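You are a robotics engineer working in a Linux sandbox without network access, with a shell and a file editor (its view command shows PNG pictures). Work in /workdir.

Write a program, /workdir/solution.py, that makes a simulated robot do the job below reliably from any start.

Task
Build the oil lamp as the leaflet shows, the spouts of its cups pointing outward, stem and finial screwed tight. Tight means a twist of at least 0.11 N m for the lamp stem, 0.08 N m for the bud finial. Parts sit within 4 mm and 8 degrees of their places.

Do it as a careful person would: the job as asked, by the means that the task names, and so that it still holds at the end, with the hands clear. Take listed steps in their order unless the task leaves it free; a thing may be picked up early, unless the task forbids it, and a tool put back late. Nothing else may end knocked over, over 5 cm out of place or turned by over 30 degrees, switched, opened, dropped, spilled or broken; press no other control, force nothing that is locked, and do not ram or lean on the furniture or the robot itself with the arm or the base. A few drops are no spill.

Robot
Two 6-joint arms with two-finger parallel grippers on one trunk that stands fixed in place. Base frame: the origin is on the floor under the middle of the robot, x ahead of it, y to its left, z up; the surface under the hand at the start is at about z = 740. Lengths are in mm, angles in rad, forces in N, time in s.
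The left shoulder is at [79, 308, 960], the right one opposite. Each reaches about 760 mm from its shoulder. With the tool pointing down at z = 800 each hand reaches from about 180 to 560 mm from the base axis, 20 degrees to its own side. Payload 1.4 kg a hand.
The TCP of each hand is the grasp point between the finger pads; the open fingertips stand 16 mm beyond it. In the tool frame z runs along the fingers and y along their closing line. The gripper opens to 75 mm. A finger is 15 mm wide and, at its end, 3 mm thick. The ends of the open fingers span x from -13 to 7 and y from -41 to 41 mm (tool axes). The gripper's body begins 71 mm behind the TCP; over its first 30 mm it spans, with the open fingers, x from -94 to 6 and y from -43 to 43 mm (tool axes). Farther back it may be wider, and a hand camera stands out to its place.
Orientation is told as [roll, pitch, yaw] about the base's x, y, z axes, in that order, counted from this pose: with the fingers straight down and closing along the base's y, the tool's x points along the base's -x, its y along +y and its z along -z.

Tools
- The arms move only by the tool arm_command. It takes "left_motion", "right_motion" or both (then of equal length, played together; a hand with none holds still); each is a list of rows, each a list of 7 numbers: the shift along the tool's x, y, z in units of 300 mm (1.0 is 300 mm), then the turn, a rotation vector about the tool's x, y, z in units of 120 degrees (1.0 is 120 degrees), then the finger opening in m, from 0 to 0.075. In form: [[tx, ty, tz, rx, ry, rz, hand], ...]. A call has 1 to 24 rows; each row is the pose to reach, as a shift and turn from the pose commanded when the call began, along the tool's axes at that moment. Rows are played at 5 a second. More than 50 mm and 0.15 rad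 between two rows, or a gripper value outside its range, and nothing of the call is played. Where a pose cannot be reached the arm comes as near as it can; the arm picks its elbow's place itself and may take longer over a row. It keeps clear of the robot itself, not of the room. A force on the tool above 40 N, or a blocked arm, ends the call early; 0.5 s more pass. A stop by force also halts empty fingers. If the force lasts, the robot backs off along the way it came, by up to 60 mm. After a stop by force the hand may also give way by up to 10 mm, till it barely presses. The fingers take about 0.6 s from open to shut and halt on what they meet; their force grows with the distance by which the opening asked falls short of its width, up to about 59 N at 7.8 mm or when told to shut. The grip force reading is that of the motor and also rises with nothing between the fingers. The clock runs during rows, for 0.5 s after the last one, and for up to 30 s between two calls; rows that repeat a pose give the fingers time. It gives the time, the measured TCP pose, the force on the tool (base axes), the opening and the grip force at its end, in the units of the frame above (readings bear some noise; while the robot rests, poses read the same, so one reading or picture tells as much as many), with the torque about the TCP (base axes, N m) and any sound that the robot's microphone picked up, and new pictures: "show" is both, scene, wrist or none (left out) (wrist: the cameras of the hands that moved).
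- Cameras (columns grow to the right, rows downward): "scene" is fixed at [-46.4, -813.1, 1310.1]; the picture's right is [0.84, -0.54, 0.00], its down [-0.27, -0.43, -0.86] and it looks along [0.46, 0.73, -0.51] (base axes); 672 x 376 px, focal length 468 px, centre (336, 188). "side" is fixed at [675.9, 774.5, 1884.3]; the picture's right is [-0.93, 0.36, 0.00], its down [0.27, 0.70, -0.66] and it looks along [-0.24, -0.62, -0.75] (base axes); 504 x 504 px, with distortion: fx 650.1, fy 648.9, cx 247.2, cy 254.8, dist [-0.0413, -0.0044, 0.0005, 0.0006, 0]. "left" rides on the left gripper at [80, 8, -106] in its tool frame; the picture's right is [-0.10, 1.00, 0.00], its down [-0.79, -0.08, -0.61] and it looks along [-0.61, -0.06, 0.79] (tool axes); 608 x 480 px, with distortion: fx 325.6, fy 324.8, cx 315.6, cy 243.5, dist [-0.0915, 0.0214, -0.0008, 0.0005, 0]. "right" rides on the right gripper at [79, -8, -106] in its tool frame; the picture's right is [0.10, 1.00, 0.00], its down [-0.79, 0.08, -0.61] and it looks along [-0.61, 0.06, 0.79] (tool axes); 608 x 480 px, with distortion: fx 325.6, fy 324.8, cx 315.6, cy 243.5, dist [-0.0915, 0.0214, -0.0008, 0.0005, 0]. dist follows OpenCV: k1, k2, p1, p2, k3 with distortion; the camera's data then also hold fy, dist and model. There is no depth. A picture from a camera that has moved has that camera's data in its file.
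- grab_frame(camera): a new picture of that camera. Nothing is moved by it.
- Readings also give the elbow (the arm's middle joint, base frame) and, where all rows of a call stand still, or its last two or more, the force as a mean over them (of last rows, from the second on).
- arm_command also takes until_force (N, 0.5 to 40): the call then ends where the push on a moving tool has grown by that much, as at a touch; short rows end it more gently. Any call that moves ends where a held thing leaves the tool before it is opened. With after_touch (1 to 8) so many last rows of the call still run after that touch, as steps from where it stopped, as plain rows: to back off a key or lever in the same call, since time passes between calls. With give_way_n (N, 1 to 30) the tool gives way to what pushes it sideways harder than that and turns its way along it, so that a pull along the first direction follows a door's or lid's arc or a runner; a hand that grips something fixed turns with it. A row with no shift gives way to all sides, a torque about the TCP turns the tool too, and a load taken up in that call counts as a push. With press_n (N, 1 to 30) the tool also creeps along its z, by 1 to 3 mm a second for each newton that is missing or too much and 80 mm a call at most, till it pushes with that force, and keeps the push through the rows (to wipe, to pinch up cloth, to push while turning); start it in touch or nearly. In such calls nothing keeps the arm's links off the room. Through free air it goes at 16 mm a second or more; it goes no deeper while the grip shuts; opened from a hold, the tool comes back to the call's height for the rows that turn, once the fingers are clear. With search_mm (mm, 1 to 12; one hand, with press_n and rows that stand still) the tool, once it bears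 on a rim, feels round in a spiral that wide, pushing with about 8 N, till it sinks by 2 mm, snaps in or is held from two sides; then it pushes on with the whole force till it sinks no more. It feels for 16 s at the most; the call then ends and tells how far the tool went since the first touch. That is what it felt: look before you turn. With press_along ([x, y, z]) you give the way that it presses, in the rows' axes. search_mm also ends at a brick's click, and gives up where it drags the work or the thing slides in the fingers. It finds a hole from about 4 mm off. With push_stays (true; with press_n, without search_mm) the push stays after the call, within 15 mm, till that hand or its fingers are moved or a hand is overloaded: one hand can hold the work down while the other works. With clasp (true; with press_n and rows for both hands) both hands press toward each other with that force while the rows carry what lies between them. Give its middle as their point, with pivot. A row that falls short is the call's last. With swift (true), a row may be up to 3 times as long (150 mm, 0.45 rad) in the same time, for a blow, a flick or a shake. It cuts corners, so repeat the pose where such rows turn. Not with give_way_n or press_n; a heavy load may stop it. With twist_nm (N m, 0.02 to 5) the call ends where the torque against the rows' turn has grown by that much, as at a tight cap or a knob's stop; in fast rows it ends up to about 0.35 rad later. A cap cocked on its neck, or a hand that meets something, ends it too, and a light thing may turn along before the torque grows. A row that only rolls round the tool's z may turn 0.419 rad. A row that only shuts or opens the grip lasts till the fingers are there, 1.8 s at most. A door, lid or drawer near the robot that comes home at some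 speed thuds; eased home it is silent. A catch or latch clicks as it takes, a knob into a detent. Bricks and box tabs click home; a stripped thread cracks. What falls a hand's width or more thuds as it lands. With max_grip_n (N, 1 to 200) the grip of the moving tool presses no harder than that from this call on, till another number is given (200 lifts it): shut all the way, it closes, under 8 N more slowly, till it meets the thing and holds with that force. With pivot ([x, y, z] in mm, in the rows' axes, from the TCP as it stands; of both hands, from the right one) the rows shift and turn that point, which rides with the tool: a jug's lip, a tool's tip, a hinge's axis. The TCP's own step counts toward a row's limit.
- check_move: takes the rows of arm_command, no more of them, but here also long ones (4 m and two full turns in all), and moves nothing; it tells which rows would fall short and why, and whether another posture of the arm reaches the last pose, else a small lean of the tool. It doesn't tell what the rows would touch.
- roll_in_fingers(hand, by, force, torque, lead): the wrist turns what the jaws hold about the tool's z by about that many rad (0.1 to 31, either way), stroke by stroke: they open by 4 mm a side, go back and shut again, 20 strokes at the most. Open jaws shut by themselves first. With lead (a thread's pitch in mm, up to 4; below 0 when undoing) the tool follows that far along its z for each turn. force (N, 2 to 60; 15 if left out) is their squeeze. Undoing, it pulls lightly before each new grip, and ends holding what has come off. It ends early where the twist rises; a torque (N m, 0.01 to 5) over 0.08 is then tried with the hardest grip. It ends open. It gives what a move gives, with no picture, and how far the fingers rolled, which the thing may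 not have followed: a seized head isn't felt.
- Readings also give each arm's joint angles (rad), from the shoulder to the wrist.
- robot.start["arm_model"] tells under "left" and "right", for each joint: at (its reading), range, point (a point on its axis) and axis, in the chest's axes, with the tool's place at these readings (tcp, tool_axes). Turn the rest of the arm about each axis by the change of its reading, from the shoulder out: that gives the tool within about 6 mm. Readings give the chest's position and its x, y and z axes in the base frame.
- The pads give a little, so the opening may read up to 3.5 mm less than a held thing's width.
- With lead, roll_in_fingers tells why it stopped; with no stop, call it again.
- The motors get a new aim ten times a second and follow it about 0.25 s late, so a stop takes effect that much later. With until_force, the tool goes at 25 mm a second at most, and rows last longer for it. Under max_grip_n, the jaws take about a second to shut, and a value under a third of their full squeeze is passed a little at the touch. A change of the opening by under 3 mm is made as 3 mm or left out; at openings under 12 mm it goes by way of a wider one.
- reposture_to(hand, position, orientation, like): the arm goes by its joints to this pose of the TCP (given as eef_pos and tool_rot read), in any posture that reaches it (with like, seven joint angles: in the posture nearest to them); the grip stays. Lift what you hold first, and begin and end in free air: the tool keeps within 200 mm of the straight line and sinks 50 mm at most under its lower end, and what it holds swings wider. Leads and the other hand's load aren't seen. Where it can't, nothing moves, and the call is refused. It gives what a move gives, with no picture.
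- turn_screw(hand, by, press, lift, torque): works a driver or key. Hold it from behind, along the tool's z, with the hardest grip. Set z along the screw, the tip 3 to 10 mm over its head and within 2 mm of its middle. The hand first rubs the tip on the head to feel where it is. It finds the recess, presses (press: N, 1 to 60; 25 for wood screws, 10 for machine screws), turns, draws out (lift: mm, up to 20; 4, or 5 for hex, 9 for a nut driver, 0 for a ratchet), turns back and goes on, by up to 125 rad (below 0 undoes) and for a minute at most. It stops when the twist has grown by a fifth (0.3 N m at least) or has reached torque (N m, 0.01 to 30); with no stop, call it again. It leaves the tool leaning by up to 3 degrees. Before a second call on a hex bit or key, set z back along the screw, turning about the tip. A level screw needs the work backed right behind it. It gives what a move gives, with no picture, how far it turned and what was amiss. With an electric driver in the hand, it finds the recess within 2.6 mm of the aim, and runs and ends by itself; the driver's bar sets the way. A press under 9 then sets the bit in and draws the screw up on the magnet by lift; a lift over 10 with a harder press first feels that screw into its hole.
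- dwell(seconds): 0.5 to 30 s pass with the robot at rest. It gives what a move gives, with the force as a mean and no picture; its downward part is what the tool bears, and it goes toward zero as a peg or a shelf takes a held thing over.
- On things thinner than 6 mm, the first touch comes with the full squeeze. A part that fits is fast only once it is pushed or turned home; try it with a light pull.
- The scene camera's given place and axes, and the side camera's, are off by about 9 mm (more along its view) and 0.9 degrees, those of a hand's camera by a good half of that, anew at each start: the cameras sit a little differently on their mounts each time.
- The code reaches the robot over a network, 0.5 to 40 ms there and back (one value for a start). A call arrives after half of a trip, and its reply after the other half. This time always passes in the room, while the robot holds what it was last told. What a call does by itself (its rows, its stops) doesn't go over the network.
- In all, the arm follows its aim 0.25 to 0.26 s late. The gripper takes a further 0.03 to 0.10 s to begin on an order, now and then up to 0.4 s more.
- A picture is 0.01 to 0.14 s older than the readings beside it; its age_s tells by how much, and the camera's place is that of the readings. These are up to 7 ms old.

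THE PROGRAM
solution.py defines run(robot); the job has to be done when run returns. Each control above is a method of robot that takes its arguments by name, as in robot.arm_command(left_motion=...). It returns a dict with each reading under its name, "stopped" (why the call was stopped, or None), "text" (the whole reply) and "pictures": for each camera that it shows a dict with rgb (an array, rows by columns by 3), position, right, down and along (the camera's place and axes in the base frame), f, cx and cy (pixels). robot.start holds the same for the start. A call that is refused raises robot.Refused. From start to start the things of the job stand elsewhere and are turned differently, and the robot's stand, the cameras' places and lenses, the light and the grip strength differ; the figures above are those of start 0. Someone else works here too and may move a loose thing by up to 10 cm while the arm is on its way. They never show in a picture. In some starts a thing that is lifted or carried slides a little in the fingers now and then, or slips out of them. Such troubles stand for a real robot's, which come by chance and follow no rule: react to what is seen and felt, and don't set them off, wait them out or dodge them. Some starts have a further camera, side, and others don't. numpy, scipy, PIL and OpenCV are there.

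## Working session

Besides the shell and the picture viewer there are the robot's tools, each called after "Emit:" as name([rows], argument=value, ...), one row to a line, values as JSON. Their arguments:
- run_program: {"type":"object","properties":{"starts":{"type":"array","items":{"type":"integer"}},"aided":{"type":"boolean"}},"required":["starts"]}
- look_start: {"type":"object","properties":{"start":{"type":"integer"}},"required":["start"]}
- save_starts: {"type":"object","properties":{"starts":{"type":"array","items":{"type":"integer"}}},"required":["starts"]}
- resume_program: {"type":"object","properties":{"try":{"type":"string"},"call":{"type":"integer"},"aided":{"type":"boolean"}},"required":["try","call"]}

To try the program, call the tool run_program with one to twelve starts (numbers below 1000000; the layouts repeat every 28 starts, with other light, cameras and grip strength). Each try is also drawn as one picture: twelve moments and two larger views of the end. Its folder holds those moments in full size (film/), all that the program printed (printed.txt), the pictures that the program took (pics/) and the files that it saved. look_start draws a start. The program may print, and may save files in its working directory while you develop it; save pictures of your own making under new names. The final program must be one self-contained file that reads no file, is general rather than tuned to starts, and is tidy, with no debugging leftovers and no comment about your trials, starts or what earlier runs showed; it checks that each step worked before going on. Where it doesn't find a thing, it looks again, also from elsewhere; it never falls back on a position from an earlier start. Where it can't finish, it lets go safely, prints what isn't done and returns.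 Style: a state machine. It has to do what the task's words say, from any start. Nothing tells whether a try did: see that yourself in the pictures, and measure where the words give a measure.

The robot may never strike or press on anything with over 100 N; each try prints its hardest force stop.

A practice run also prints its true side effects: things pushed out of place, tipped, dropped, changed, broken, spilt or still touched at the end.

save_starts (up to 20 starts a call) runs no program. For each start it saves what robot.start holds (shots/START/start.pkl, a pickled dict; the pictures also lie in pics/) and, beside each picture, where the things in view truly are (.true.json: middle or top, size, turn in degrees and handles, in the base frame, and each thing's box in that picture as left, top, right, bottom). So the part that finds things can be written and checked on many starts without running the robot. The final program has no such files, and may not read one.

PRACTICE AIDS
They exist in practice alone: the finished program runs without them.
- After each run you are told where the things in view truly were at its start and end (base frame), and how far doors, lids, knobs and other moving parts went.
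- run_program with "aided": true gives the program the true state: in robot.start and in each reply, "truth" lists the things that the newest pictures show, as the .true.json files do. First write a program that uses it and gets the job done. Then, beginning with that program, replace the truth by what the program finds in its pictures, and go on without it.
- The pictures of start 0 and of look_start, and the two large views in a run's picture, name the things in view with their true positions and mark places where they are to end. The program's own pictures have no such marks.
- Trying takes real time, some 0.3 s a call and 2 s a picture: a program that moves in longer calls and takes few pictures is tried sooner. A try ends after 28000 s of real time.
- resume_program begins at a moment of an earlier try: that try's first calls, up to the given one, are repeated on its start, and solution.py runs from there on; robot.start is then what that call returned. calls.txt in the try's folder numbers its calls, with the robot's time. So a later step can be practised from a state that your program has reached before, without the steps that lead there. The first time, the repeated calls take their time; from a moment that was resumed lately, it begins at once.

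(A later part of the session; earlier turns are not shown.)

```bash
cd /workdir && cat src/80*
```

```text
# ---------------------------------------------------------------------------------------------
# The job
# ---------------------------------------------------------------------------------------------

HARD = 3.0
PATIENCE = 24


class Builder(Fitting):
    """The state machine. Each state is a method that does its step, checks it, and gives the next state."""

    def __init__(self, robot):
        super().__init__(robot)
        self.troubles = (Interrupted, robot.Refused)
        self.grasp = self.fitting = self.angle = self.lost_at = None
        self.direct = self.cleared = False
        self.best_progress = self.attempts = self.refits = 0

    def run(self):
        state = self.survey
        while state:
            note("STATE", None, [], state.__name__)  #DEV
            try:
                state = state()
            except self.troubles as trouble:
                print(f"{state.__name__}: {trouble}")
                self.attempts += 2
                state = self.recover
            if state and self.attempts > PATIENCE:
                state = self.give_up

    @property
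    def holder(self):
        return next((hand for hand in self.hands if hand.part), None)

    def slack_screw(self):
        return next((part for part in self.bench.fitted if part.kind.thread and not part.tight), None)

    def next_kind(self):
        return next((kind for kind in LEAFLET_ORDER if self.bench.free_seats(kind)), None)

    def loose_of(self, kind):
        return [part for part in self.bench.loose if part.kind is kind]

    def all_picks(self, parts, bench):
        return np.array([self.pick_efforts(part, bench.obstacles(part)) for part in parts])

    def lamp_turns(self):
        """The angles by which the lamp may be turned, the least first, each with its cost."""
        steps = range(-18, 0) if self.bench.fitted_of(STEMS) else [*range(-10, 0), *range(1, 11)]
        return [(step * 18 * DEG, 0.8 + 0.1 * abs(step)) for step in sorted(steps, key=abs)]

    def way_to_uncover(self, parts, cost):
        """Whether turning the lamp, or drawing it away, would free one of these parts; sets the angle and the site."""
        bench = self.bench
        away = min(((bench.lamp.middle - part.middle) * [1, 1, 0] for part in parts), key=norm)
        if norm(away) > 170 or self.attempts < 2:
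            return False
        then, self.angle = min((self.all_picks(parts, bench.turned(angle)).min() + bother, angle)
                               for angle, bother in self.lamp_turns()[:8])
        note("uncover", None, [], cost, then, self.angle / DEG, away)  #DEV
        if then > 2 * HARD:
            sites = bench.lamp.pose[:3, 3] + 25 * toward(heading(away) + np.array([0, 45, -45, 80, -80]) * DEG)
            bench.site = sites[bench.on_board(sites, 55).argmax()]
        return then < cost or not np.isfinite(cost)

    def choose_site(self):
        """Chooses where to build: where the lamp stands, unless a place nearby is much easier to reach."""
        bench = self.bench
        here = standing(place_of(bench.lamp.pose))[:3, 3]
        spots = apply(bench.board, np.mgrid[-90:91:10, -300:61:10, :1].reshape(3, -1).T)
        spots = np.r_[[here], spots[norm(spots - (bench.board @ RACK_SEATS[0])[:3, 3]) > 150]]
        near, far = np.sort([norm((spots - hand.shoulder)[:, :2]) for hand in self.hands], 0)
        racker = min(self.hands, key=lambda hand: norm((bench.board @ RACK[1])[:3, 3] - hand.shoulder))
        costs = (np.maximum(norm((spots - racker.shoulder)[:, :2]) - 390, 0) / 100) ** 2 + (np.maximum(near - 400, 0) / 100) ** 2
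        costs += (np.clip(far - 430, 0, 150) / 150) ** 2 + (np.maximum(330 - spots[:, 0], 0) / 30) ** 2
        costs += norm(spots - here) / 350 + 1.0 * (norm(spots - here) > 0)
        costs += sum(0.4 * (norm((spots - part.middle)[:, :2]) < 135) for part in bench.loose if part.kind is not ARMS)
        bench.site = spots[costs.argmin() if not bench.fitted else 0]
        note("site", None, [], here, bench.site, costs[0], costs.min())  #DEV

    # States

    def survey(self):
        """Finds the base, calibrates both arms on it, and maps the bench."""
        first = self.find_lamp()
        self.places = self.places or [place_of(self.bench.lamp.pose)]
        for hand in sorted(self.hands, key=lambda hand: hand is not first):
            self.calibrate_hand(hand, 7)
        if not any(hand.calibrated for hand in self.hands):
            raise Interrupted("the base shows too badly to calibrate an arm on it")
        self.map_furniture()
        self.explore()
        self.choose_site()
        return self.choose

    def search(self):
        """Looks for the parts whose places are not known."""
        self.explore(self.lost_at)
        self.lost_at = None
        lacking = [kind.name for kind in LEAFLET_ORDER if self.missing(kind) > 0]
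        if lacking:
            print("not found:", ", ".join(lacking))
            self.attempts += 6
        return self.choose

    def choose(self):
        """Decides what the leaflet asks for next, and how to go about it."""
        progress = len(self.bench.fitted) + sum(part.tight for part in self.bench.fitted)
        self.attempts += 1
        if progress > self.best_progress:
            self.best_progress, self.attempts, self.vain_looks, self.rest_spots = progress, 0, [], []
        kind = self.next_kind()
        if self.slack_screw():
            return self.tighten
        if not kind:
            return self.inspect
        if not self.loose_of(kind) or self.lost_at is not None:
            return self.search
        return self.plan if self.cleared else self.clear

    def clear(self):
        """Picks out a part that might roll off the board, or could hardly be taken from under the lamp's arms later."""
        bench = self.bench
        for part in sorted(bench.loose, key=lambda part: (not bench.may_roll_off(part), norm(part.middle - bench.site))):
            if bench.may_roll_off(part) or part.kind is not ARMS and norm(part.middle - bench.site) < 240:
                now, later = (self.pick_efforts(part, bench.obstacles(part, later=later)) for later in (False, True))
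                if bench.may_roll_off(part) and self.attempts < 6 or later.min() > now.min() + 1:
                    self.fitting = self.fitting_efforts(part.kind, bench).min(-1).clip(max=20)
                    onward = self.roadmap(part, self.fitting)[2].clip(max=40)
                    grasps = [self.best_grasp([part], (now + onward[..., None])[None]), *self.skew_grasps(part, self.fitting)]
                    self.grasp, self.direct = min(grasps, key=lambda grasp: grasp.cost), False
                    note("clear", None, [], part.kind.name, part.middle, now.min(), later.min(), self.grasp.cost)  #DEV
                    if np.isfinite(self.grasp.cost):
                        self.attempts -= 1
                        return self.pick
        self.cleared, self.angle = True, 0
        return self.turn if norm(bench.site - bench.lamp.pose[:3, 3]) > 30 else self.choose

    def plan(self):
        """Picks a part and a grasp, and weighs turning the lamp or laying the part elsewhere first."""
        kind, bench = self.next_kind(), self.bench
        parts = self.loose_of(kind)
        picks, fitting = self.all_picks(parts, bench), self.fitting_efforts(kind, bench)
        if picks.min() > HARD and self.way_to_uncover(parts, picks.min()):
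            return self.turn
        self.grasp, self.direct, self.angle = self.best_grasp(parts, picks + fitting), True, 0
        cost, best_fitting = self.grasp.cost, fitting
        for angle, bother in self.lamp_turns() if kind.count > 1 and np.isfinite(picks.min()) else []:
            if cost > bother + kind.hold_costs.min() + 0.3:
                fitted = self.fitting_efforts(kind, bench.turned(angle)) + bother
                best_fitting = np.minimum(best_fitting, fitted)
                if (picks + fitted).min() < cost:
                    cost, self.angle = (picks + fitted).min(), angle
        self.fitting = best_fitting.min(-1)
        if cost > DETOUR + self.fitting.min() + 0.5:
            onward = self.roadmap(parts[picks.min((1, 2, 3)).argmin()], self.fitting)[2]
            detour = self.best_grasp(parts, picks + onward[..., None])
            if detour.cost < cost:
                cost, self.grasp, self.direct, self.angle = detour.cost, detour, False, 0
        for part in parts if cost > HARD else []:
            for skew in self.skew_grasps(part, self.fitting):
                if skew.cost < cost:
                    cost, self.grasp, self.direct, self.angle = skew.cost, skew, False, 0
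        note("plan", None, [], kind.name, self.grasp.part.middle, self.grasp.hand.name, self.direct, self.angle / DEG, cost, picks.min(), fitting.min(), self.grasp.skew)  #DEV
        if not np.isfinite(cost):
            self.lost_at = parts[0].middle
            bench.loose.remove(parts[0])
            raise Interrupted(f"no hand can take the {kind.name} as it lies")
        return self.turn if self.angle else self.pick

    def turn(self):
        self.move_lamp(self.angle)
        return self.choose

    def pick(self):
        """Looks at the part from close by, and takes it if it lies as planned."""
        grasp = self.grasp
        self.lost_at, planned = grasp.part.middle, self.tool_for(grasp)
        self.vain_looks.append((self.tool_for(grasp, 30) @ grasp.hand.mount())[:3, 3])
        part = self.examine(self.approach(grasp), grasp.part)
        if part.kind.round or part.kind is CUPS and not self.direct and self.attempts > 4:
            grasp = grasp._replace(pose=spin(heading((inv(part.pose) @ grasp.part.pose)[:3, 0])) @ grasp.pose)
        tools = np.array([planned, part.pose @ grasp.pose])
        self.lost_at, change = None, step_of(inv(tools[0]) @ tools[1])
        grounded = np.array([self.bench.grounding(grasp.part), self.bench.grounding(part)]) @ tools
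        before, now = effort(grasp.hand, grounded, grasp.opening, self.bench.obstacles(part))
        moved = norm(change[:3]) > 16 or norm(change[3:]) > 12 * DEG
        if part.kind is not grasp.part.kind or moved or now > before + 2.5 and self.attempts < 6:
            note("replan", None, [], change, before, now)  #DEV
            self.vain_looks.pop()
            self.attempts += 0.5
            return self.choose
        grasp = grasp._replace(part=part)
        self.close_on(grasp)
        self.lift(grasp)
        self.vain_looks.pop()
        self.refits = 0
        return self.mount if self.direct else self.lay_down

    def lay_down(self):
        self.direct = False
        self.set_down(self.holder, self.fitting)
        return self.choose

    def mount(self):
        """Puts the held part in its seat."""
        hand = self.holder
        part = hand.part
        cost, seat, roll = self.best_seat(hand)
        note("seat", None, [], part.kind.name, hand.name, seat, cost, roll / DEG, lean_of(self.over(hand, seat, 0, roll) @ DOWN) / DEG)  #DEV
        self.refits += 1
        if not np.isfinite(cost) or self.refits > 2:
            return self.lay_down
        self.insert(hand, seat, roll)
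        part.seat = seat
        part.pose = inv(self.bench.lamp.pose) @ self.bench.seat_pose(part.kind, seat) @ shift(0, 0, part.kind.thread)
        self.bench.fitted.append(part)
        self.leave(hand, part)
        return self.choose

    def tighten(self):
        self.screw(self.slack_screw())
        return self.choose

    def inspect(self):
        """Looks the finished lamp over, and takes the hands away."""
        self.check_lamp(min(self.hands, key=lambda hand: hand in self.away))
        for hand in self.hands:
            self.park(hand)
        print("The lamp is built.")

    def recover(self):
        """Gets the working hand clear, and looks again at the lamp."""
        hand = self.holder or min(self.hands, key=lambda hand: hand in self.away)
        self.withdraw(hand)
        if self.bench.site is None:
            return self.survey
        self.check_lamp(hand)
        if hand.part:
            return self.mount if self.direct else self.lay_down
        return self.choose

    def give_up(self):
        """Puts down what is held, takes the hands away and tells what is not done."""
        for hand in sorted(self.hands, key=lambda hand: not hand.part):
            with contextlib.suppress(*self.troubles):
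                self.withdraw(hand)
                if hand.part:
                    self.set_down(hand, self.fitting)
            with contextlib.suppress(*self.troubles):
                self.park(hand)
        undone = [f"{len(self.bench.free_seats(kind))} x {kind.name} not fitted"
                  for kind in LEAFLET_ORDER if self.bench.free_seats(kind)]
        undone += [f"{part.kind.name} not tight" for part in [self.slack_screw()] if part]
        print("Not done:", "; ".join(undone) or "the last look at the lamp")
        self.attempts = 0

    # Recovery

    def withdraw(self, hand):
        """Backs a hand off from whatever it was doing, and notices if it has lost its part."""
        if hand.part and hand.grip(0) < 0.5 * hand.width:
            print(f"the {hand.part.kind.name} has fallen")
            self.lost_at, hand.part = hand.tool[:3, 3], None
        with contextlib.suppress(Interrupted):
            if hand.part:
                hand.sync()
                hand.line(shift(0, 0, hand.part.kind.depth + 10) @ hand.tool, 6, touching=True)
            elif self.bench.obstacles().clearance(hand.tool, hand_balls(hand)) < 15:
                self.let_go(hand)

    def check_lamp(self, hand):
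        """Finds the lamp anew, and makes sure from two sides that the parts on it are in their seats."""
        bench, views = self.bench, []
        for yaws in ((-45, -25, 0), (45, 25)):
            tools = self.outlooks(hand, apply(bench.lamp.pose, 90 * Z), (220, 260, 300, 350), yaws, (0, 12, 24, 36), 930)
            if len(tools):
                distance = norm((tools @ hand.mount())[:, :3, 3] - bench.lamp.middle)
                views.append(self.look_from(hand, tools[np.argmin(hand.strain(tools) + distance / 200)]))
                try:
                    self.see_lamp(views[-1], 6, (0, -12, 12))
                except Interrupted:
                    self.find_lamp(hand)
                    self.choose_site()
                    self.cleared, views = False, []
        last = bench.fitted[-1].kind if bench.fitted else None
        for part in [part for part in bench.fitted if part.kind in (last, CUPS) and not part.tight]:
            if views and not self.sits(part, views):
                self.lost_at = bench.pose_of(part)[:3, 3]
                self.unseat(views[-1], part)


def run(robot):
    Builder(robot).run()
```

```bash
cd /workdir && cat src/60* 
```

```text
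# ---------------------------------------------------------------------------------------------
# Picking up and setting down
# ---------------------------------------------------------------------------------------------

PLAY = 14.0
DETOUR = 2.0
HEADROOM = 65.0


class Grasp(namedtuple("Grasp", "cost hand part pose width skew", defaults=[0])):
    """A hand's way to take a part: the tool's pose in the part's frame, the part's width there, and how askew it is."""

    @property
    def opening(self):
        return self.width + PLAY + 30 * self.skew


class Handling(Looking):
    """Takes parts up, and lays them elsewhere till a hand can hold them as their fitting needs."""

    def __init__(self, robot):
        super().__init__(robot)
        self.vain_looks, self.rest_spots = [], []

    def neighbours(self, part):
        """Shapes that may hide some of a loose or held part."""
        return self.bench.shapes(part, *(other for other in self.bench.loose if norm(other.middle - part.middle) > 110))

    def examine(self, view, part):
        """Looks closely at a loose part, which may have been mistaken or moved; gives what lies there."""
        others = self.bench.shapes(part)
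        found = self.judge(view, part.kind, part.pose, others, 6)
        note("examine", view, [(part.kind.shape, found.pose)], part.kind.name, found.merit, step_of(inv(part.pose) @ found.pose))  #DEV
        self.bench.loose.remove(part)
        found = self.retilt(view, found, others)
        if found.merit < (SEEN if part.kind is ARMS else PLAIN):
            unknown = view.materials.hidden | grown(view.silhouette(others), 3)
            expected = view.silhouette([(part.kind.shape, part.pose)])
            metal = grown(grown(view.materials.metal & ~unknown, -1), 1) & grown(expected, 50)
            pieces = [blob for blob in blobs(metal, 60) if (blob & expected).any()]
            other = pieces and self.recognise(view, np.any(pieces, 0), unknown, others, True)
            if other: note("anew", view, [(other.kind.shape, other.pose)], other.kind.name, other.merit, other.middle, lean_of(other.pose) / DEG)  #DEV
            if other and other.merit > found.merit + 0.04:
                found = other
        change = inv(part.pose) @ found.pose
        agrees = found.kind is part.kind and norm(found.middle - part.middle) < 9 and lean_of(change) < 9 * DEG
        if found.merit < SEEN - 0.1 * agrees:
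            raise Interrupted(f"the {part.kind.name} is not where it was")
        self.enlist(found)
        return found

    def refind(self, view, part):
        """Corrects the pose of a part that is about to be gripped."""
        if part not in self.bench.loose:
            return self.see_lamp(view, 3)
        modes = upright_freedom(part.pose, part.kind.shape.centre, 1.5, [0.015, 0.015, 0.03])
        found = fit(view, part.kind.shape, part.pose, modes, self.neighbours(part), 2)
        note("refind", view, [(part.kind.shape, found.pose)], part.kind.name, found.score, found.count, step_of(inv(part.pose) @ found.pose))  #DEV
        if found.score < min(SEEN - 0.05, 0.7 * part.merit) - 0.03 * min(len(self.vain_looks) - 1, 4):
            raise Interrupted(f"the {part.kind.name} is not where it was")
        part.pose = found.pose

    def tool_for(self, grasp, back=0):
        return self.bench.pose_of(grasp.part) @ grasp.pose @ shift(0, 0, -back)

    def approach(self, grasp):
        """Brings the open fingers to just before a part, and gives the view from there."""
        grasp.hand.asked = min(grasp.opening + 12, OPEN)
        self.travel(grasp.hand, self.tool_for(grasp, 42), hold=2)
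        return grasp.hand.look()

    def close_on(self, grasp):
        hand = grasp.hand
        hand.asked = min(grasp.opening, OPEN)
        hand.line(self.tool_for(grasp, 18), 12, hold=2)
        self.refind(hand.look(), grasp.part)
        hand.line(self.tool_for(grasp, 8), 5)
        loose_arm = grasp.part.kind is ARMS and grasp.part in self.bench.loose
        sunk = np.clip(self.bench.grounding(grasp.part)[2, 3], 0, 3.5) if loose_arm else 0
        hand.line(self.tool_for(grasp, sunk - 1.2), 4, touching=True)
        note("at grasp", None, [], step_of(inv(self.tool_for(grasp)) @ hand.tool), hand.reading("contact_force"))  #DEV
        if norm((hand.tool - self.tool_for(grasp))[:3, 3]) > 14:
            raise Interrupted(f"something keeps the fingers from the {grasp.part.kind.name}")
        self.shut(grasp)

    def shut(self, grasp):
        opening = grasp.hand.grip(0)
        note("grip", None, [], opening)  #DEV
        if not grasp.width - 5 - 15 * grasp.skew < opening < grasp.opening - 5:
            raise Interrupted(f"the fingers missed the {grasp.part.kind.name}")

    def lift(self, grasp):
        """Takes up what the fingers have closed on, and looks how it sits in them."""
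        hand, part = grasp.hand, grasp.part
        held = inv(hand.tool) @ part.pose
        hand.part, hand.width, hand.held = part, grasp.width, shift(0, -apply(held, grasp.pose[:3, 3])[1], 0) @ held
        self.bench.loose.remove(part)
        hand.line(shift(0, 0, max(32, part.kind.depth + 8)) @ hand.tool, 8, hold=2)
        self.check_grip(hand)
        self.see_held(hand.look())

    def see_held(self, view):
        """Finds how the part sits in the fingers, even if it has slid, or they have turned it square to themselves."""
        hand = view.hand
        part, shape = hand.part, hand.part.kind.shape
        part.pose, pad = view.tool @ hand.held, inv(hand.held) @ shift(0, 0, 8)
        others, axis = self.neighbours(part), hand.held[:3, 2]
        found = fit(view, shape, part.pose, freedom([1.5, 0.7, 1.5], [0.02, 0.04, 0.03], pad), others, 2)
        for share in (0, 0.5, 1) if abs(axis[1]) > 0.15 else (0,):
            held = turn(share * np.arcsin(axis[1]) * unit(np.cross(Y, axis)), 9 * Z) @ hand.held
            modes = freedom([4, 1, 4], [0.04, 0.2, 0.06], inv(held) @ shift(0, 0, 8))
            wide = fit(view, shape, view.tool @ held, modes, others, 3)
            found = wide if wide.score > found.score + 0.04 else found
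        note("held", view, [(shape, found.pose)], found.score, wide.score, found.count, step_of(inv(part.pose @ pad) @ found.pose @ pad))  #DEV
        hand.held, hand.match = inv(view.tool) @ found.pose, found.score

    def let_go(self, hand):
        """Opens the fingers and draws them back, as far as the arm can."""
        hand.part = None
        hand.grip(max(hand.asked, hand.reading("opening") + PLAY + 2))
        hand.sync()
        way = hand.tool @ shift(np.outer(np.arange(0, 43, 6), -Z))
        hand.line(way[np.cumprod(hand.joints_for(way[1:])[1] > 0).sum()], 10, hold=2)

    def taking(self, hand, part, tools, openings, obstacles):
        """Cost of taking up a part at these tool poses; those that have failed before cost more."""
        eyes = (tools @ shift(0, 0, -30) @ hand.mount())[..., :3, 3]
        return (effort(hand, self.bench.grounding(part) @ tools, openings, obstacles) + blindness(eyes, part.middle, obstacles)
                + sum(norm(eyes - eye) < 50 for eye in self.vain_looks))

    def pick_efforts(self, part, obstacles):
        """Cost of each hand, hold and roll for taking up a part."""
        kind = part.kind
        tools, openings = part.pose @ kind.grasps, kind.widths[:, None] + PLAY
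        return np.array([self.taking(hand, part, tools, openings, obstacles) for hand in self.hands]) + kind.roll_costs

    def skew_grasps(self, part, fitting):
        """Each hand's best makeshift grasp for laying a part elsewhere: askew across it, or by its ends if it is short."""
        kind, obstacles = part.kind, self.bench.obstacles(part)
        for hand in self.hands if kind.waist else []:
            poses = (inv(part.pose) @ shift(apply(part.pose, kind.waist * Z)) @ SLANTS).reshape(-1, 4, 4)
            endwise = (abs(poses[:, 2, 1]) > 0.97) & (kind is FINIALS)
            skews = np.where(endwise, norm(poses[:, :2, 1]), abs(poses[:, 2, 1]))
            widths = np.where(endwise, np.ptp(kind.shape.points[:, 2]), kind.widths[0])
            costs = self.taking(hand, part, part.pose @ poses, widths + PLAY + 5 * np.round(6 * skews), obstacles)
            costs += np.where(skews < 0.75, 8 * skews ** 2 + endwise * (3 + 20 * skews ** 2), np.inf)
            best = costs.argmin()
            yield Grasp(costs[best] + 1 + DETOUR + fitting.min(), hand, part, poses[best], widths[best], skews[best])

    def fitting_efforts(self, kind, bench):
        """Cost of each hand, hold and roll for bringing a part to the best of the free seats."""
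        seats = np.array([bench.seat_pose(kind, seat) for seat in bench.free_seats(kind)])
        tools, obstacles = seats[:, None, None] @ kind.grasps, bench.obstacles()
        costs = np.array([effort(hand, tools, kind.widths[:, None] + PLAY, obstacles, HEADROOM).min(0)
                          for hand in self.hands])
        return (costs.min(-1, keepdims=True) if kind.round else costs) + kind.hold_costs[:, None]

    def best_grasp(self, parts, costs):
        """The cheapest of the grasps whose costs are given for each part, hand, hold and roll."""
        which, side, hold, roll = np.unravel_index(costs.argmin(), costs.shape)
        kind = parts[which].kind
        return Grasp(costs.min(), self.hands[side], parts[which], kind.grasps[hold, roll], kind.widths[hold])

    def free_spots(self, kind, obstacles):
        """Places on the board with room for a part."""
        size = norm(kind.shape.points[:, :2] - kind.shape.centre[:2]).max()
        spots = apply(self.bench.board, np.mgrid[-150:151:10, -360:361:10, :1].reshape(3, -1).T)
        spots = spots[self.bench.on_board(spots, max(size + 8, 30)) & (norm(spots - self.bench.site) > 125 + size)]
        room = obstacles.tree.query(spots + 12 * Z)[0] - size
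        return thinned(spots[np.argsort(-room)[:(room > 16).sum()]], 50)

    def crowding(self, kind, poses, obstacles):
        """Cost of resting poses that leave little room round the part."""
        points = apply(poses, kind.balls[::2, :3])
        room = obstacles.tree.query(points, distance_upper_bound=40)[0].min(-1)
        fits = (room > 14) & self.bench.on_board(points, 6).all(-1)
        return np.where(fits, 0.3 * (1 - np.minimum(room, 40) / 40), np.inf)

    def roadmap(self, part, fitting):
        """Values of resting poses and of holds, given what each hand and hold costs in fitting the part.

        Gives the poses (spot, rest, direction), the cost that is left from each, and the cost that is
        left for each hand and hold where the part is set down at least once more.
        """
        kind, obstacles = part.kind, self.bench.obstacles(part, later=True)
        rests = kind.rests[:1] if kind is CUPS else kind.rests
        poses = kind.resting(DIRECTIONS[None] @ rests[:, None], self.free_spots(kind, obstacles)[:, None, None])
        costs = np.stack([effort(hand, poses[..., None, :, :] @ kind.holds, kind.widths + PLAY, obstacles)
                          for hand in self.hands], -2)
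        if kind is not ARMS:
            costs[:, 0] = costs[:, 0].min(1, keepdims=True)
        crowding = self.crowding(kind, poses, obstacles)
        onward = np.full(fitting.shape, np.inf)
        for _ in range(4):
            left = crowding + (costs + np.minimum(fitting, onward)).min((-1, -2))
            onward = DETOUR + (costs + left[..., None, None]).min((0, 1, 2), initial=np.inf)
        return poses, left, onward

    def best_rest(self, hand, fitting):
        """The resting pose for the held part that serves best for what is still to be done with it."""
        part, kind, obstacles = hand.part, hand.part.kind, self.bench.obstacles(later=True)

        def bother(poses):
            tools = poses @ inv(hand.held)
            return (effort(hand, tools, hand.width + PLAY, obstacles) + self.crowding(kind, poses, obstacles)
                    + norm(tools[..., :3, 3] - hand.tool[:3, 3]) / 2000
                    + sum(0.7 * (norm(poses[..., :3, 3] - spot) < 70) for spot in self.rest_spots))

        poses, left, onward = self.roadmap(part, fitting)
        spots = apply(poses, kind.shape.centre)[..., None, :] * [1, 1, 0] + BOARD * Z
        rolls = np.zeros(1) if kind is ARMS else np.array([0.5, -0.5]) * np.pi - heading(inv(hand.held)[:3, 1])
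        poses = kind.resting(frame(poses[..., None, :3, :3]) @ spin(rolls), spots)
        costs = bother(poses) + np.minimum(left, 20)[..., None]
        choices = list(zip(costs.ravel(), poses.reshape(-1, 4, 4)))
        if costs.min(initial=np.inf) > 6:
            as_held = kind.resting(DIRECTIONS[:, None] @ frame((hand.tool @ hand.held)[:3, :3]), spots[:, 0, 0, 0])
            for poses, costs in zip(as_held, bother(as_held)):
                for k in np.argsort(costs)[:min(4, np.isfinite(costs).sum())]:
                    left = self.pick_efforts(Part(kind, poses[k]), obstacles) + np.minimum(fitting, onward)[..., None]
                    choices.append((costs[k] + min(left.min(), 20) + 2, poses[k]))
        cost, pose = min(choices, key=lambda choice: choice[0], default=(np.inf, None))
        if not np.isfinite(cost):
            raise Interrupted(f"no room to set the {kind.name} down")
        note("set down", None, [], kind.name, hand.name, pose[:3, 3], lean_of(pose) / DEG, cost, len(spots))  #DEV
        return pose

    def set_down(self, hand, fitting):
        part, pose = hand.part, self.best_rest(hand, fitting)
        self.rest_spots.append(pose[:3, 3])
        self.travel(hand, shift(0, 0, 28) @ pose @ inv(hand.held))
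        self.see_held(hand.look())
        hand.line(shift(0, 0, -5) @ pose @ inv(hand.held), 5, hold=2, touching=True)
        self.check_grip(hand)
        part.pose = hand.tool @ hand.held
        note("down", None, [], step_of(inv(pose) @ part.pose), hand.reading("contact_force"))  #DEV
        self.bench.loose.append(part)
        self.let_go(hand)
        self.examine(hand.look(), part)
```

```bash
cd /workdir && cat src/70* 
```

```text
# ---------------------------------------------------------------------------------------------
# Fitting a held part to the lamp
# ---------------------------------------------------------------------------------------------

AIMS = np.r_[np.zeros((3, 3)), 1.3 * toward(np.array([0, 180, 90, 270]) * DEG)]
FAINT = 0.27
STROKE = 170 * DEG
TIGHT = 0.35


class Fitting(Handling):
    """Lines a held part up with its seat by sight and lowers it; turns the lamp and its screws."""

    def see_fitted(self, views, part, others=(), doubts=(1,)):
        """Measures a part on the lamp; gives the best fit, and its pose in the frame of its seat."""
        kind, bench = part.kind, self.bench
        seat, others = bench.seat_pose(kind, part.seat), [*bench.lamp_shapes(part), *others]
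        guess = seat @ shift(0, 0, np.clip((inv(seat) @ bench.pose_of(part))[2, 3], 0, kind.thread))
        modes = freedom([0.6, 0.6, 1.2 if kind.round else 0.7], [0.015, 0.025, 0.03])
        found = max((fit(view, kind.shape, guess, modes * doubt, others, 2) for view in views for doubt in doubts),
                    key=lambda each: each.score * min(each.count, 80))
        note("fitted", views[0], [(kind.shape, found.pose)], kind.name, part.seat, found.score, found.count, step_of(inv(seat) @ found.pose))  #DEV
        if found.score > FAINT:
            part.pose = inv(bench.lamp.pose) @ found.pose
        return found, inv(seat) @ found.pose

    def see_seat(self, view, seat, doubt=2.0):
        hand = view.hand
        self.see_lamp(view, doubt)
        arm = self.bench.bearer(hand.part.kind, seat)
        if arm:
            self.see_fitted([view], arm, [(CUP, view.tool @ hand.held)])

    def sight(self, hand, seat):
        """Looks at lamp and held part, and gives the part's pose in the seat's frame."""
        view, kind = hand.look(), hand.part.kind
        self.see_seat(view, seat)
        modes = freedom([0.6, 0.3, 0.6], [0.01, 0.02, 0.015], inv(hand.held) @ shift(0, 0, 8))
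        found = fit(view, kind.shape, view.tool @ hand.held, modes, self.bench.lamp_shapes())
        pose = found.pose
        if found.score < 0.75 * hand.match:
            self.see_held(view)
            pose = view.tool @ hand.held
        local = inv(self.bench.seat_pose(kind, seat)) @ pose
        note("sight", view, [(kind.shape, pose)] + self.bench.lamp_shapes(), self.lamp_score, found.score, step_of(local), hand.reading("contact_force"))  #DEV
        return local

    def over(self, hand, seat, height, roll=0.0):
        """Tool pose that has the held part so high over its seat."""
        return self.bench.seat_pose(hand.part.kind, seat) @ shift(0, 0, height) @ spin(roll) @ inv(hand.held)

    def best_seat(self, hand):
        """The free seat to which the held part is brought most easily: (cost, seat, roll)."""
        kind, obstacles = hand.part.kind, self.bench.obstacles()
        rolls, choices = ROLLS if kind.round else np.zeros(1), []
        for seat in self.bench.free_seats(kind):
            tools = self.over(hand, seat, 0, rolls)
            costs = effort(hand, tools, hand.width + PLAY, obstacles, HEADROOM - 8)
            costs += 0.2 * hand.joints_for(tools)[0][:, 5] ** 2
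            choices.append((costs.min(), seat, rolls[costs.argmin()]))
        return min(choices)

    def line_up(self, hand, seat, aim):
        """Turns the wrist joints till a turn of the shoulder alone would lead the tip to a point of the seat's mouth.

        Gives the shoulder's turn that takes the tip 3 mm into the mouth, or None if it is beside the mouth and too low.
        """
        kind = hand.part.kind
        hand.relax()
        for _ in range(5):
            local = self.sight(hand, seat)
            tool, joints, place = hand.tool, hand.joints, self.bench.seat_pose(kind, seat)
            tip, mouth = apply(place @ local, kind.tip), apply(place, kind.tip + aim + kind.depth * Z)
            slides, turns = np.split(hand.kinematics.jacobian(joints + hand.deviation(joints)), 2)
            turns = tool[:3, :3] @ turns
            slides = tool[:3, :3] @ slides + np.cross(turns.T, tip - tool[:3, 3]).T
            twist = 0 if kind.round else -heading(local[:3, 0])
            wrist = np.linalg.solve(np.r_[slides, turns[2:]][:, [1, 3, 4, 5]], np.r_[mouth - tip, twist])[1:]
            miss, low = norm(slides[:2, 3:5] @ wrist[:2]), tip[2] < mouth[2] + 1
            note("  miss", None, [], (slides[:, 3:5] @ wrist[:2])[:2], twist / DEG, tip[2] - mouth[2])  #DEV
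            if low and miss > 3.5:
                return None
            if low or miss < 0.5 and abs(twist) < 1 * DEG:
                break
            hand.creep(np.r_[0, 0, 0, wrist])
        return -max(tip[2] - mouth[2] + 3, 1) / slides[2, 1]

    def lower(self, hand, drop):
        """Brings the hovering part down by a turn of the shoulder alone."""
        aims, start = np.tile(hand.aim, (4, 1)), hand.bearing(hand.joints)[1] + hand.lags[int(drop > 0), 1]
        aims[:, 1] = start + np.linspace(0, drop + 0.003 * np.sign(drop), 4)
        hand.play(aims)

    def push(self, hand, seat, roll):
        """Pushes the held part toward its seat as long as it sinks, and gives its pose in the seat's frame."""
        kind = hand.part.kind
        for beyond in (4, 10, 18):
            hand.line(self.over(hand, seat, kind.thread - beyond, roll), 3, touching=True)
            self.check_grip(hand)
            local = self.sight(hand, seat)
            short = kind.tip_offset(local)[2]
            regripped = 1.5 < short < kind.depth - 6 and self.grip_higher(hand, seat)
            if not regripped and not kind.home < short < kind.depth - 3.5 or norm(kind.tip_offset(local)[:2]) > 6:
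                break
        return local

    def grip_higher(self, hand, seat):
        """Shifts the grip on an arm that is in its slot, if the fingertips would meet the hub before it is home."""
        tips = apply(inv(self.bench.lamp.pose) @ self.over(hand, seat, 0), finger_shape(hand.width).points)
        dip = (HUB_TOP - tips[norm(tips[:, :2]) < 31, 2]).max(initial=0)
        if dip > 0.5:
            pose = hand.tool @ hand.held
            hand.relax()
            hand.grip(hand.width + 8)
            hand.line(shift(0, 0, dip + 2.5) @ hand.tool, 3, touching=True)
            hand.grip(0)
            hand.held = inv(hand.tool) @ pose
        return dip > 0.5

    def insert(self, hand, seat, roll):
        """Slides the held part home. Where it lands on the rim, that tells how far from the camera it truly is."""
        kind, drift, hover = hand.part.kind, np.zeros(3), 9
        self.travel(hand, self.over(hand, seat, kind.depth + 24, roll), hold=2)
        view = hand.look()
        self.see_held(view)
        self.see_seat(view, seat, 5)
        for aim in AIMS:
            hand.line(self.over(hand, seat, kind.depth + hover, roll), 5)
            drop = self.line_up(hand, seat, aim - drift)
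            if drop is None:
                hand.line(shift(0, 0, 18) @ hand.tool, 4, touching=True)
                hover += 4
                continue
            self.lower(hand, drop)
            local = self.push(hand, seat, roll)
            landing = kind.tip_offset(local)
            if landing[2] < kind.home and norm(landing[:2]) < 5:
                return hand.line(self.over(hand, seat, min(landing[2], kind.thread), roll), 3, touching=True)
            pose = self.bench.seat_pose(kind, seat) @ local
            if abs(landing[2] - kind.depth) < 4.5:
                ray = unit(apply(pose, kind.tip) - (hand.tool @ hand.mount())[:3, 3])
                pose = shift(ray * np.clip(0.8 * (kind.depth - landing[2]) / min(ray[2], -0.3), -3, 3)) @ pose
                drift = np.clip(drift + 0.5 * (landing - aim), -2, 2) * [1, 1, 0]
            hand.held = inv(hand.tool) @ pose
            hand.line(shift(0, 0, kind.depth + 14 - landing[2]) @ hand.tool, 4, touching=True)
        raise Interrupted(f"the {kind.name} does not go into its seat")

    def sits(self, part, views):
        """Whether the views, as far as they show a fitted part, have it in its seat, and a cup's spout pointing outward."""
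        found, local = self.see_fitted(views, part)
        if found.score < SEEN:
            found, local = self.see_fitted(views, part, doubts=(1, 3))
        if found.count < 40:
            return True
        if part.kind is CUPS:
            turns, others = found.pose @ spin(np.arange(4) * np.pi / 2), self.bench.lamp_shapes(part)
            merits = sum(turn_merits(view, CUP, turns, others) for view in views)
            note("spout", None, [], merits - merits[0])  #DEV
            if merits.max() > merits[0] + 10:
                return False
        return found.score > FAINT and norm(local[:3, 3]) < 4 + part.kind.thread and lean_of(local) < 7 * DEG

    def leave(self, hand, part):
        """Lets go of a seated part and looks that it has stayed."""
        self.let_go(hand)
        view = hand.look()
        self.see_lamp(view, 4)
        if not self.sits(part, [view]):
            raise Interrupted(f"the {part.kind.name} may not sit in its place")

    def unseat(self, view, part):
        """Takes a part that is off its seat for a loose one again."""
        pose = self.bench.pose_of(part)
        self.bench.fitted.remove(part)
        found = self.judge(view, part.kind, pose @ shift(0, 0, 4), self.bench.lamp_shapes(), 4, 0.15)
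        note("unseated", view, [(part.kind.shape, found.pose)], found.merit, step_of(inv(pose) @ found.pose))  #DEV
        if found.merit > SEEN:
            self.enlist(found)
        raise Interrupted(f"the {part.kind.name} does not sit in its place")

    # Moving the lamp, and screwing

    def lamp_moves(self, angle, offset=np.zeros(3)):
        """Small displacements that add up to a turn about the lamp's axis and a shift."""
        parts = np.linspace(0, 1, int(max(abs(angle) / 0.1, norm(offset) / 12)) + 2)[:, None]
        return shift(parts * offset) @ turn(parts * angle * Z, self.bench.lamp.pose[:3, 3])

    def best_stroke(self, handles, moves):
        """The grasp on one of these parts that follows the moves best, and which part of them it can follow."""
        bench, choices = self.bench, []
        for part in handles:
            tools = moves[:, None, None] @ bench.pose_of(part) @ part.kind.grasps
            obstacles, openings = bench.obstacles(part), part.kind.widths[:, None] + PLAY
            for hand in self.hands:
                reach = np.cumprod(hand.strain(tools) < 0.4, 0)[1:].mean(0)
                costs = effort(hand, tools[0], openings, obstacles) + (lean_of(tools[0] @ DOWN) / (25 * DEG)) ** 2
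                costs += np.where(reach > 0, 3 / np.maximum(reach, 0.01), np.inf) + 0.3 * (hand in self.away)
                best = np.unravel_index(costs.argmin(), costs.shape)
                choices.append((Grasp(costs[best], hand, part, part.kind.grasps[best], part.kind.widths[best[0]]), reach[best]))
        grasp, reach = min(choices, key=lambda choice: choice[0].cost)
        note("stroke", None, [], grasp.part.kind.name, grasp.hand.name, grasp.cost, lean_of(self.tool_for(grasp) @ DOWN) / DEG, reach)  #DEV
        if not np.isfinite(grasp.cost):
            raise Interrupted(f"no hand can turn the {grasp.part.kind.name}")
        self.see_lamp(self.approach(grasp), 5)
        self.close_on(grasp)
        return grasp, reach

    def sweep(self, hand, tools, **options):
        """Leads a hand through tool poses, of which it stands at the first."""
        joints, room = hand.joints_for(tools[1:])
        if room[:len(room) // 2 + 1].min() < -0.005:
            raise OutOfReach("out of reach")
        hand.follow(joints[np.minimum.accumulate(room) > -0.005], **options)

    def move_lamp(self, angle):
        """Turns the lamp on its foot and draws it toward its site. By the stem it turns clockwise only."""
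        bench = self.bench
        handles = (bench.fitted_of(STEMS) or bench.fitted_of(ARMS)).values()
        offset = (bench.site - bench.lamp.pose[:3, 3]) * [1, 1, 0]
        offset = unit(offset) * (min(norm(offset), 15) if handles else norm(offset) + 20)
        angle += np.sign(angle) * 6 * DEG
        grasp, reach = self.best_stroke(handles or [bench.lamp], self.lamp_moves(angle, offset))
        hand, before, tool = grasp.hand, bench.lamp.pose, grasp.hand.tool
        try:
            self.sweep(hand, self.lamp_moves(reach * angle, reach * offset) @ self.tool_for(grasp))
            note("swept", None, [], hand.reading("moment"), hand.reading("contact_force"))  #DEV
            hand.relax()
        finally:
            bench.lamp.pose = standing(place_of(hand.tool @ inv(tool) @ before))
        self.let_go(hand)
        self.see_lamp(hand.look(), 5, (0, -12, 12))
        note("turned", None, [], reach * angle / DEG, reach * offset, heading((inv(before) @ bench.lamp.pose)[:3, 0]) / DEG, bench.lamp.pose[:3, 3] - before[:3, 3])  #DEV

    def twist(self, hand, tools):
        """One stroke of screwing; tells whether the thread resists with several times the twist that is asked."""
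        try:
            self.sweep(hand, tools, twist_nm=TIGHT - 0.1)
        except Resisted as stop:
            note("resisted", None, [], str(stop), hand.reading("moment"))  #DEV
            self.sweep(hand, self.lamp_moves(-0.16) @ hand.tool, hold=2)
        return hand.reading("moment")[2] > TIGHT

    def screw(self, part):
        """Turns a seated part clockwise, stroke by stroke, till it resists or the whole lamp turns along."""
        grasp, reach = self.best_stroke([part], self.lamp_moves(-STROKE))
        hand, bench = grasp.hand, self.bench
        start = shift(-bench.pose_of(part)[:3, 3]) @ self.tool_for(grasp)

        def stroke(height):
            return self.lamp_moves(-reach * STROKE) @ shift(bench.pose_of(part)[:3, 3] + height * Z) @ start

        for _ in range(int((part.kind.thread + 4) * 2 * np.pi / (reach * STROKE))):
            before, resists = bench.lamp.pose, self.twist(hand, stroke(-2))
            moment, force = hand.reading("moment"), hand.reading("contact_force")  #DEV
            hand.relax()
            hand.grip(grasp.width + 2 * PLAY)
            view = hand.look()
            self.see_lamp(view, 5, range(-36, 36, 12) if resists else (0, -12))
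            height = self.see_fitted([view], part)[1][2, 3]
            turned = abs(wrap(heading((inv(before) @ bench.lamp.pose)[:3, 0]), SLOTS[1])) > 8 * DEG
            note("screwed", None, [], height, step_of(inv(before) @ bench.lamp.pose), moment, force)  #DEV
            part.tight = (resists or turned) and height < 2
            if part.tight:
                return self.let_go(hand)
            hand.sync()
            self.sweep(hand, stroke(1)[::-1])
            self.shut(grasp)
        raise Interrupted(f"the {part.kind.name} does not get tight")
```

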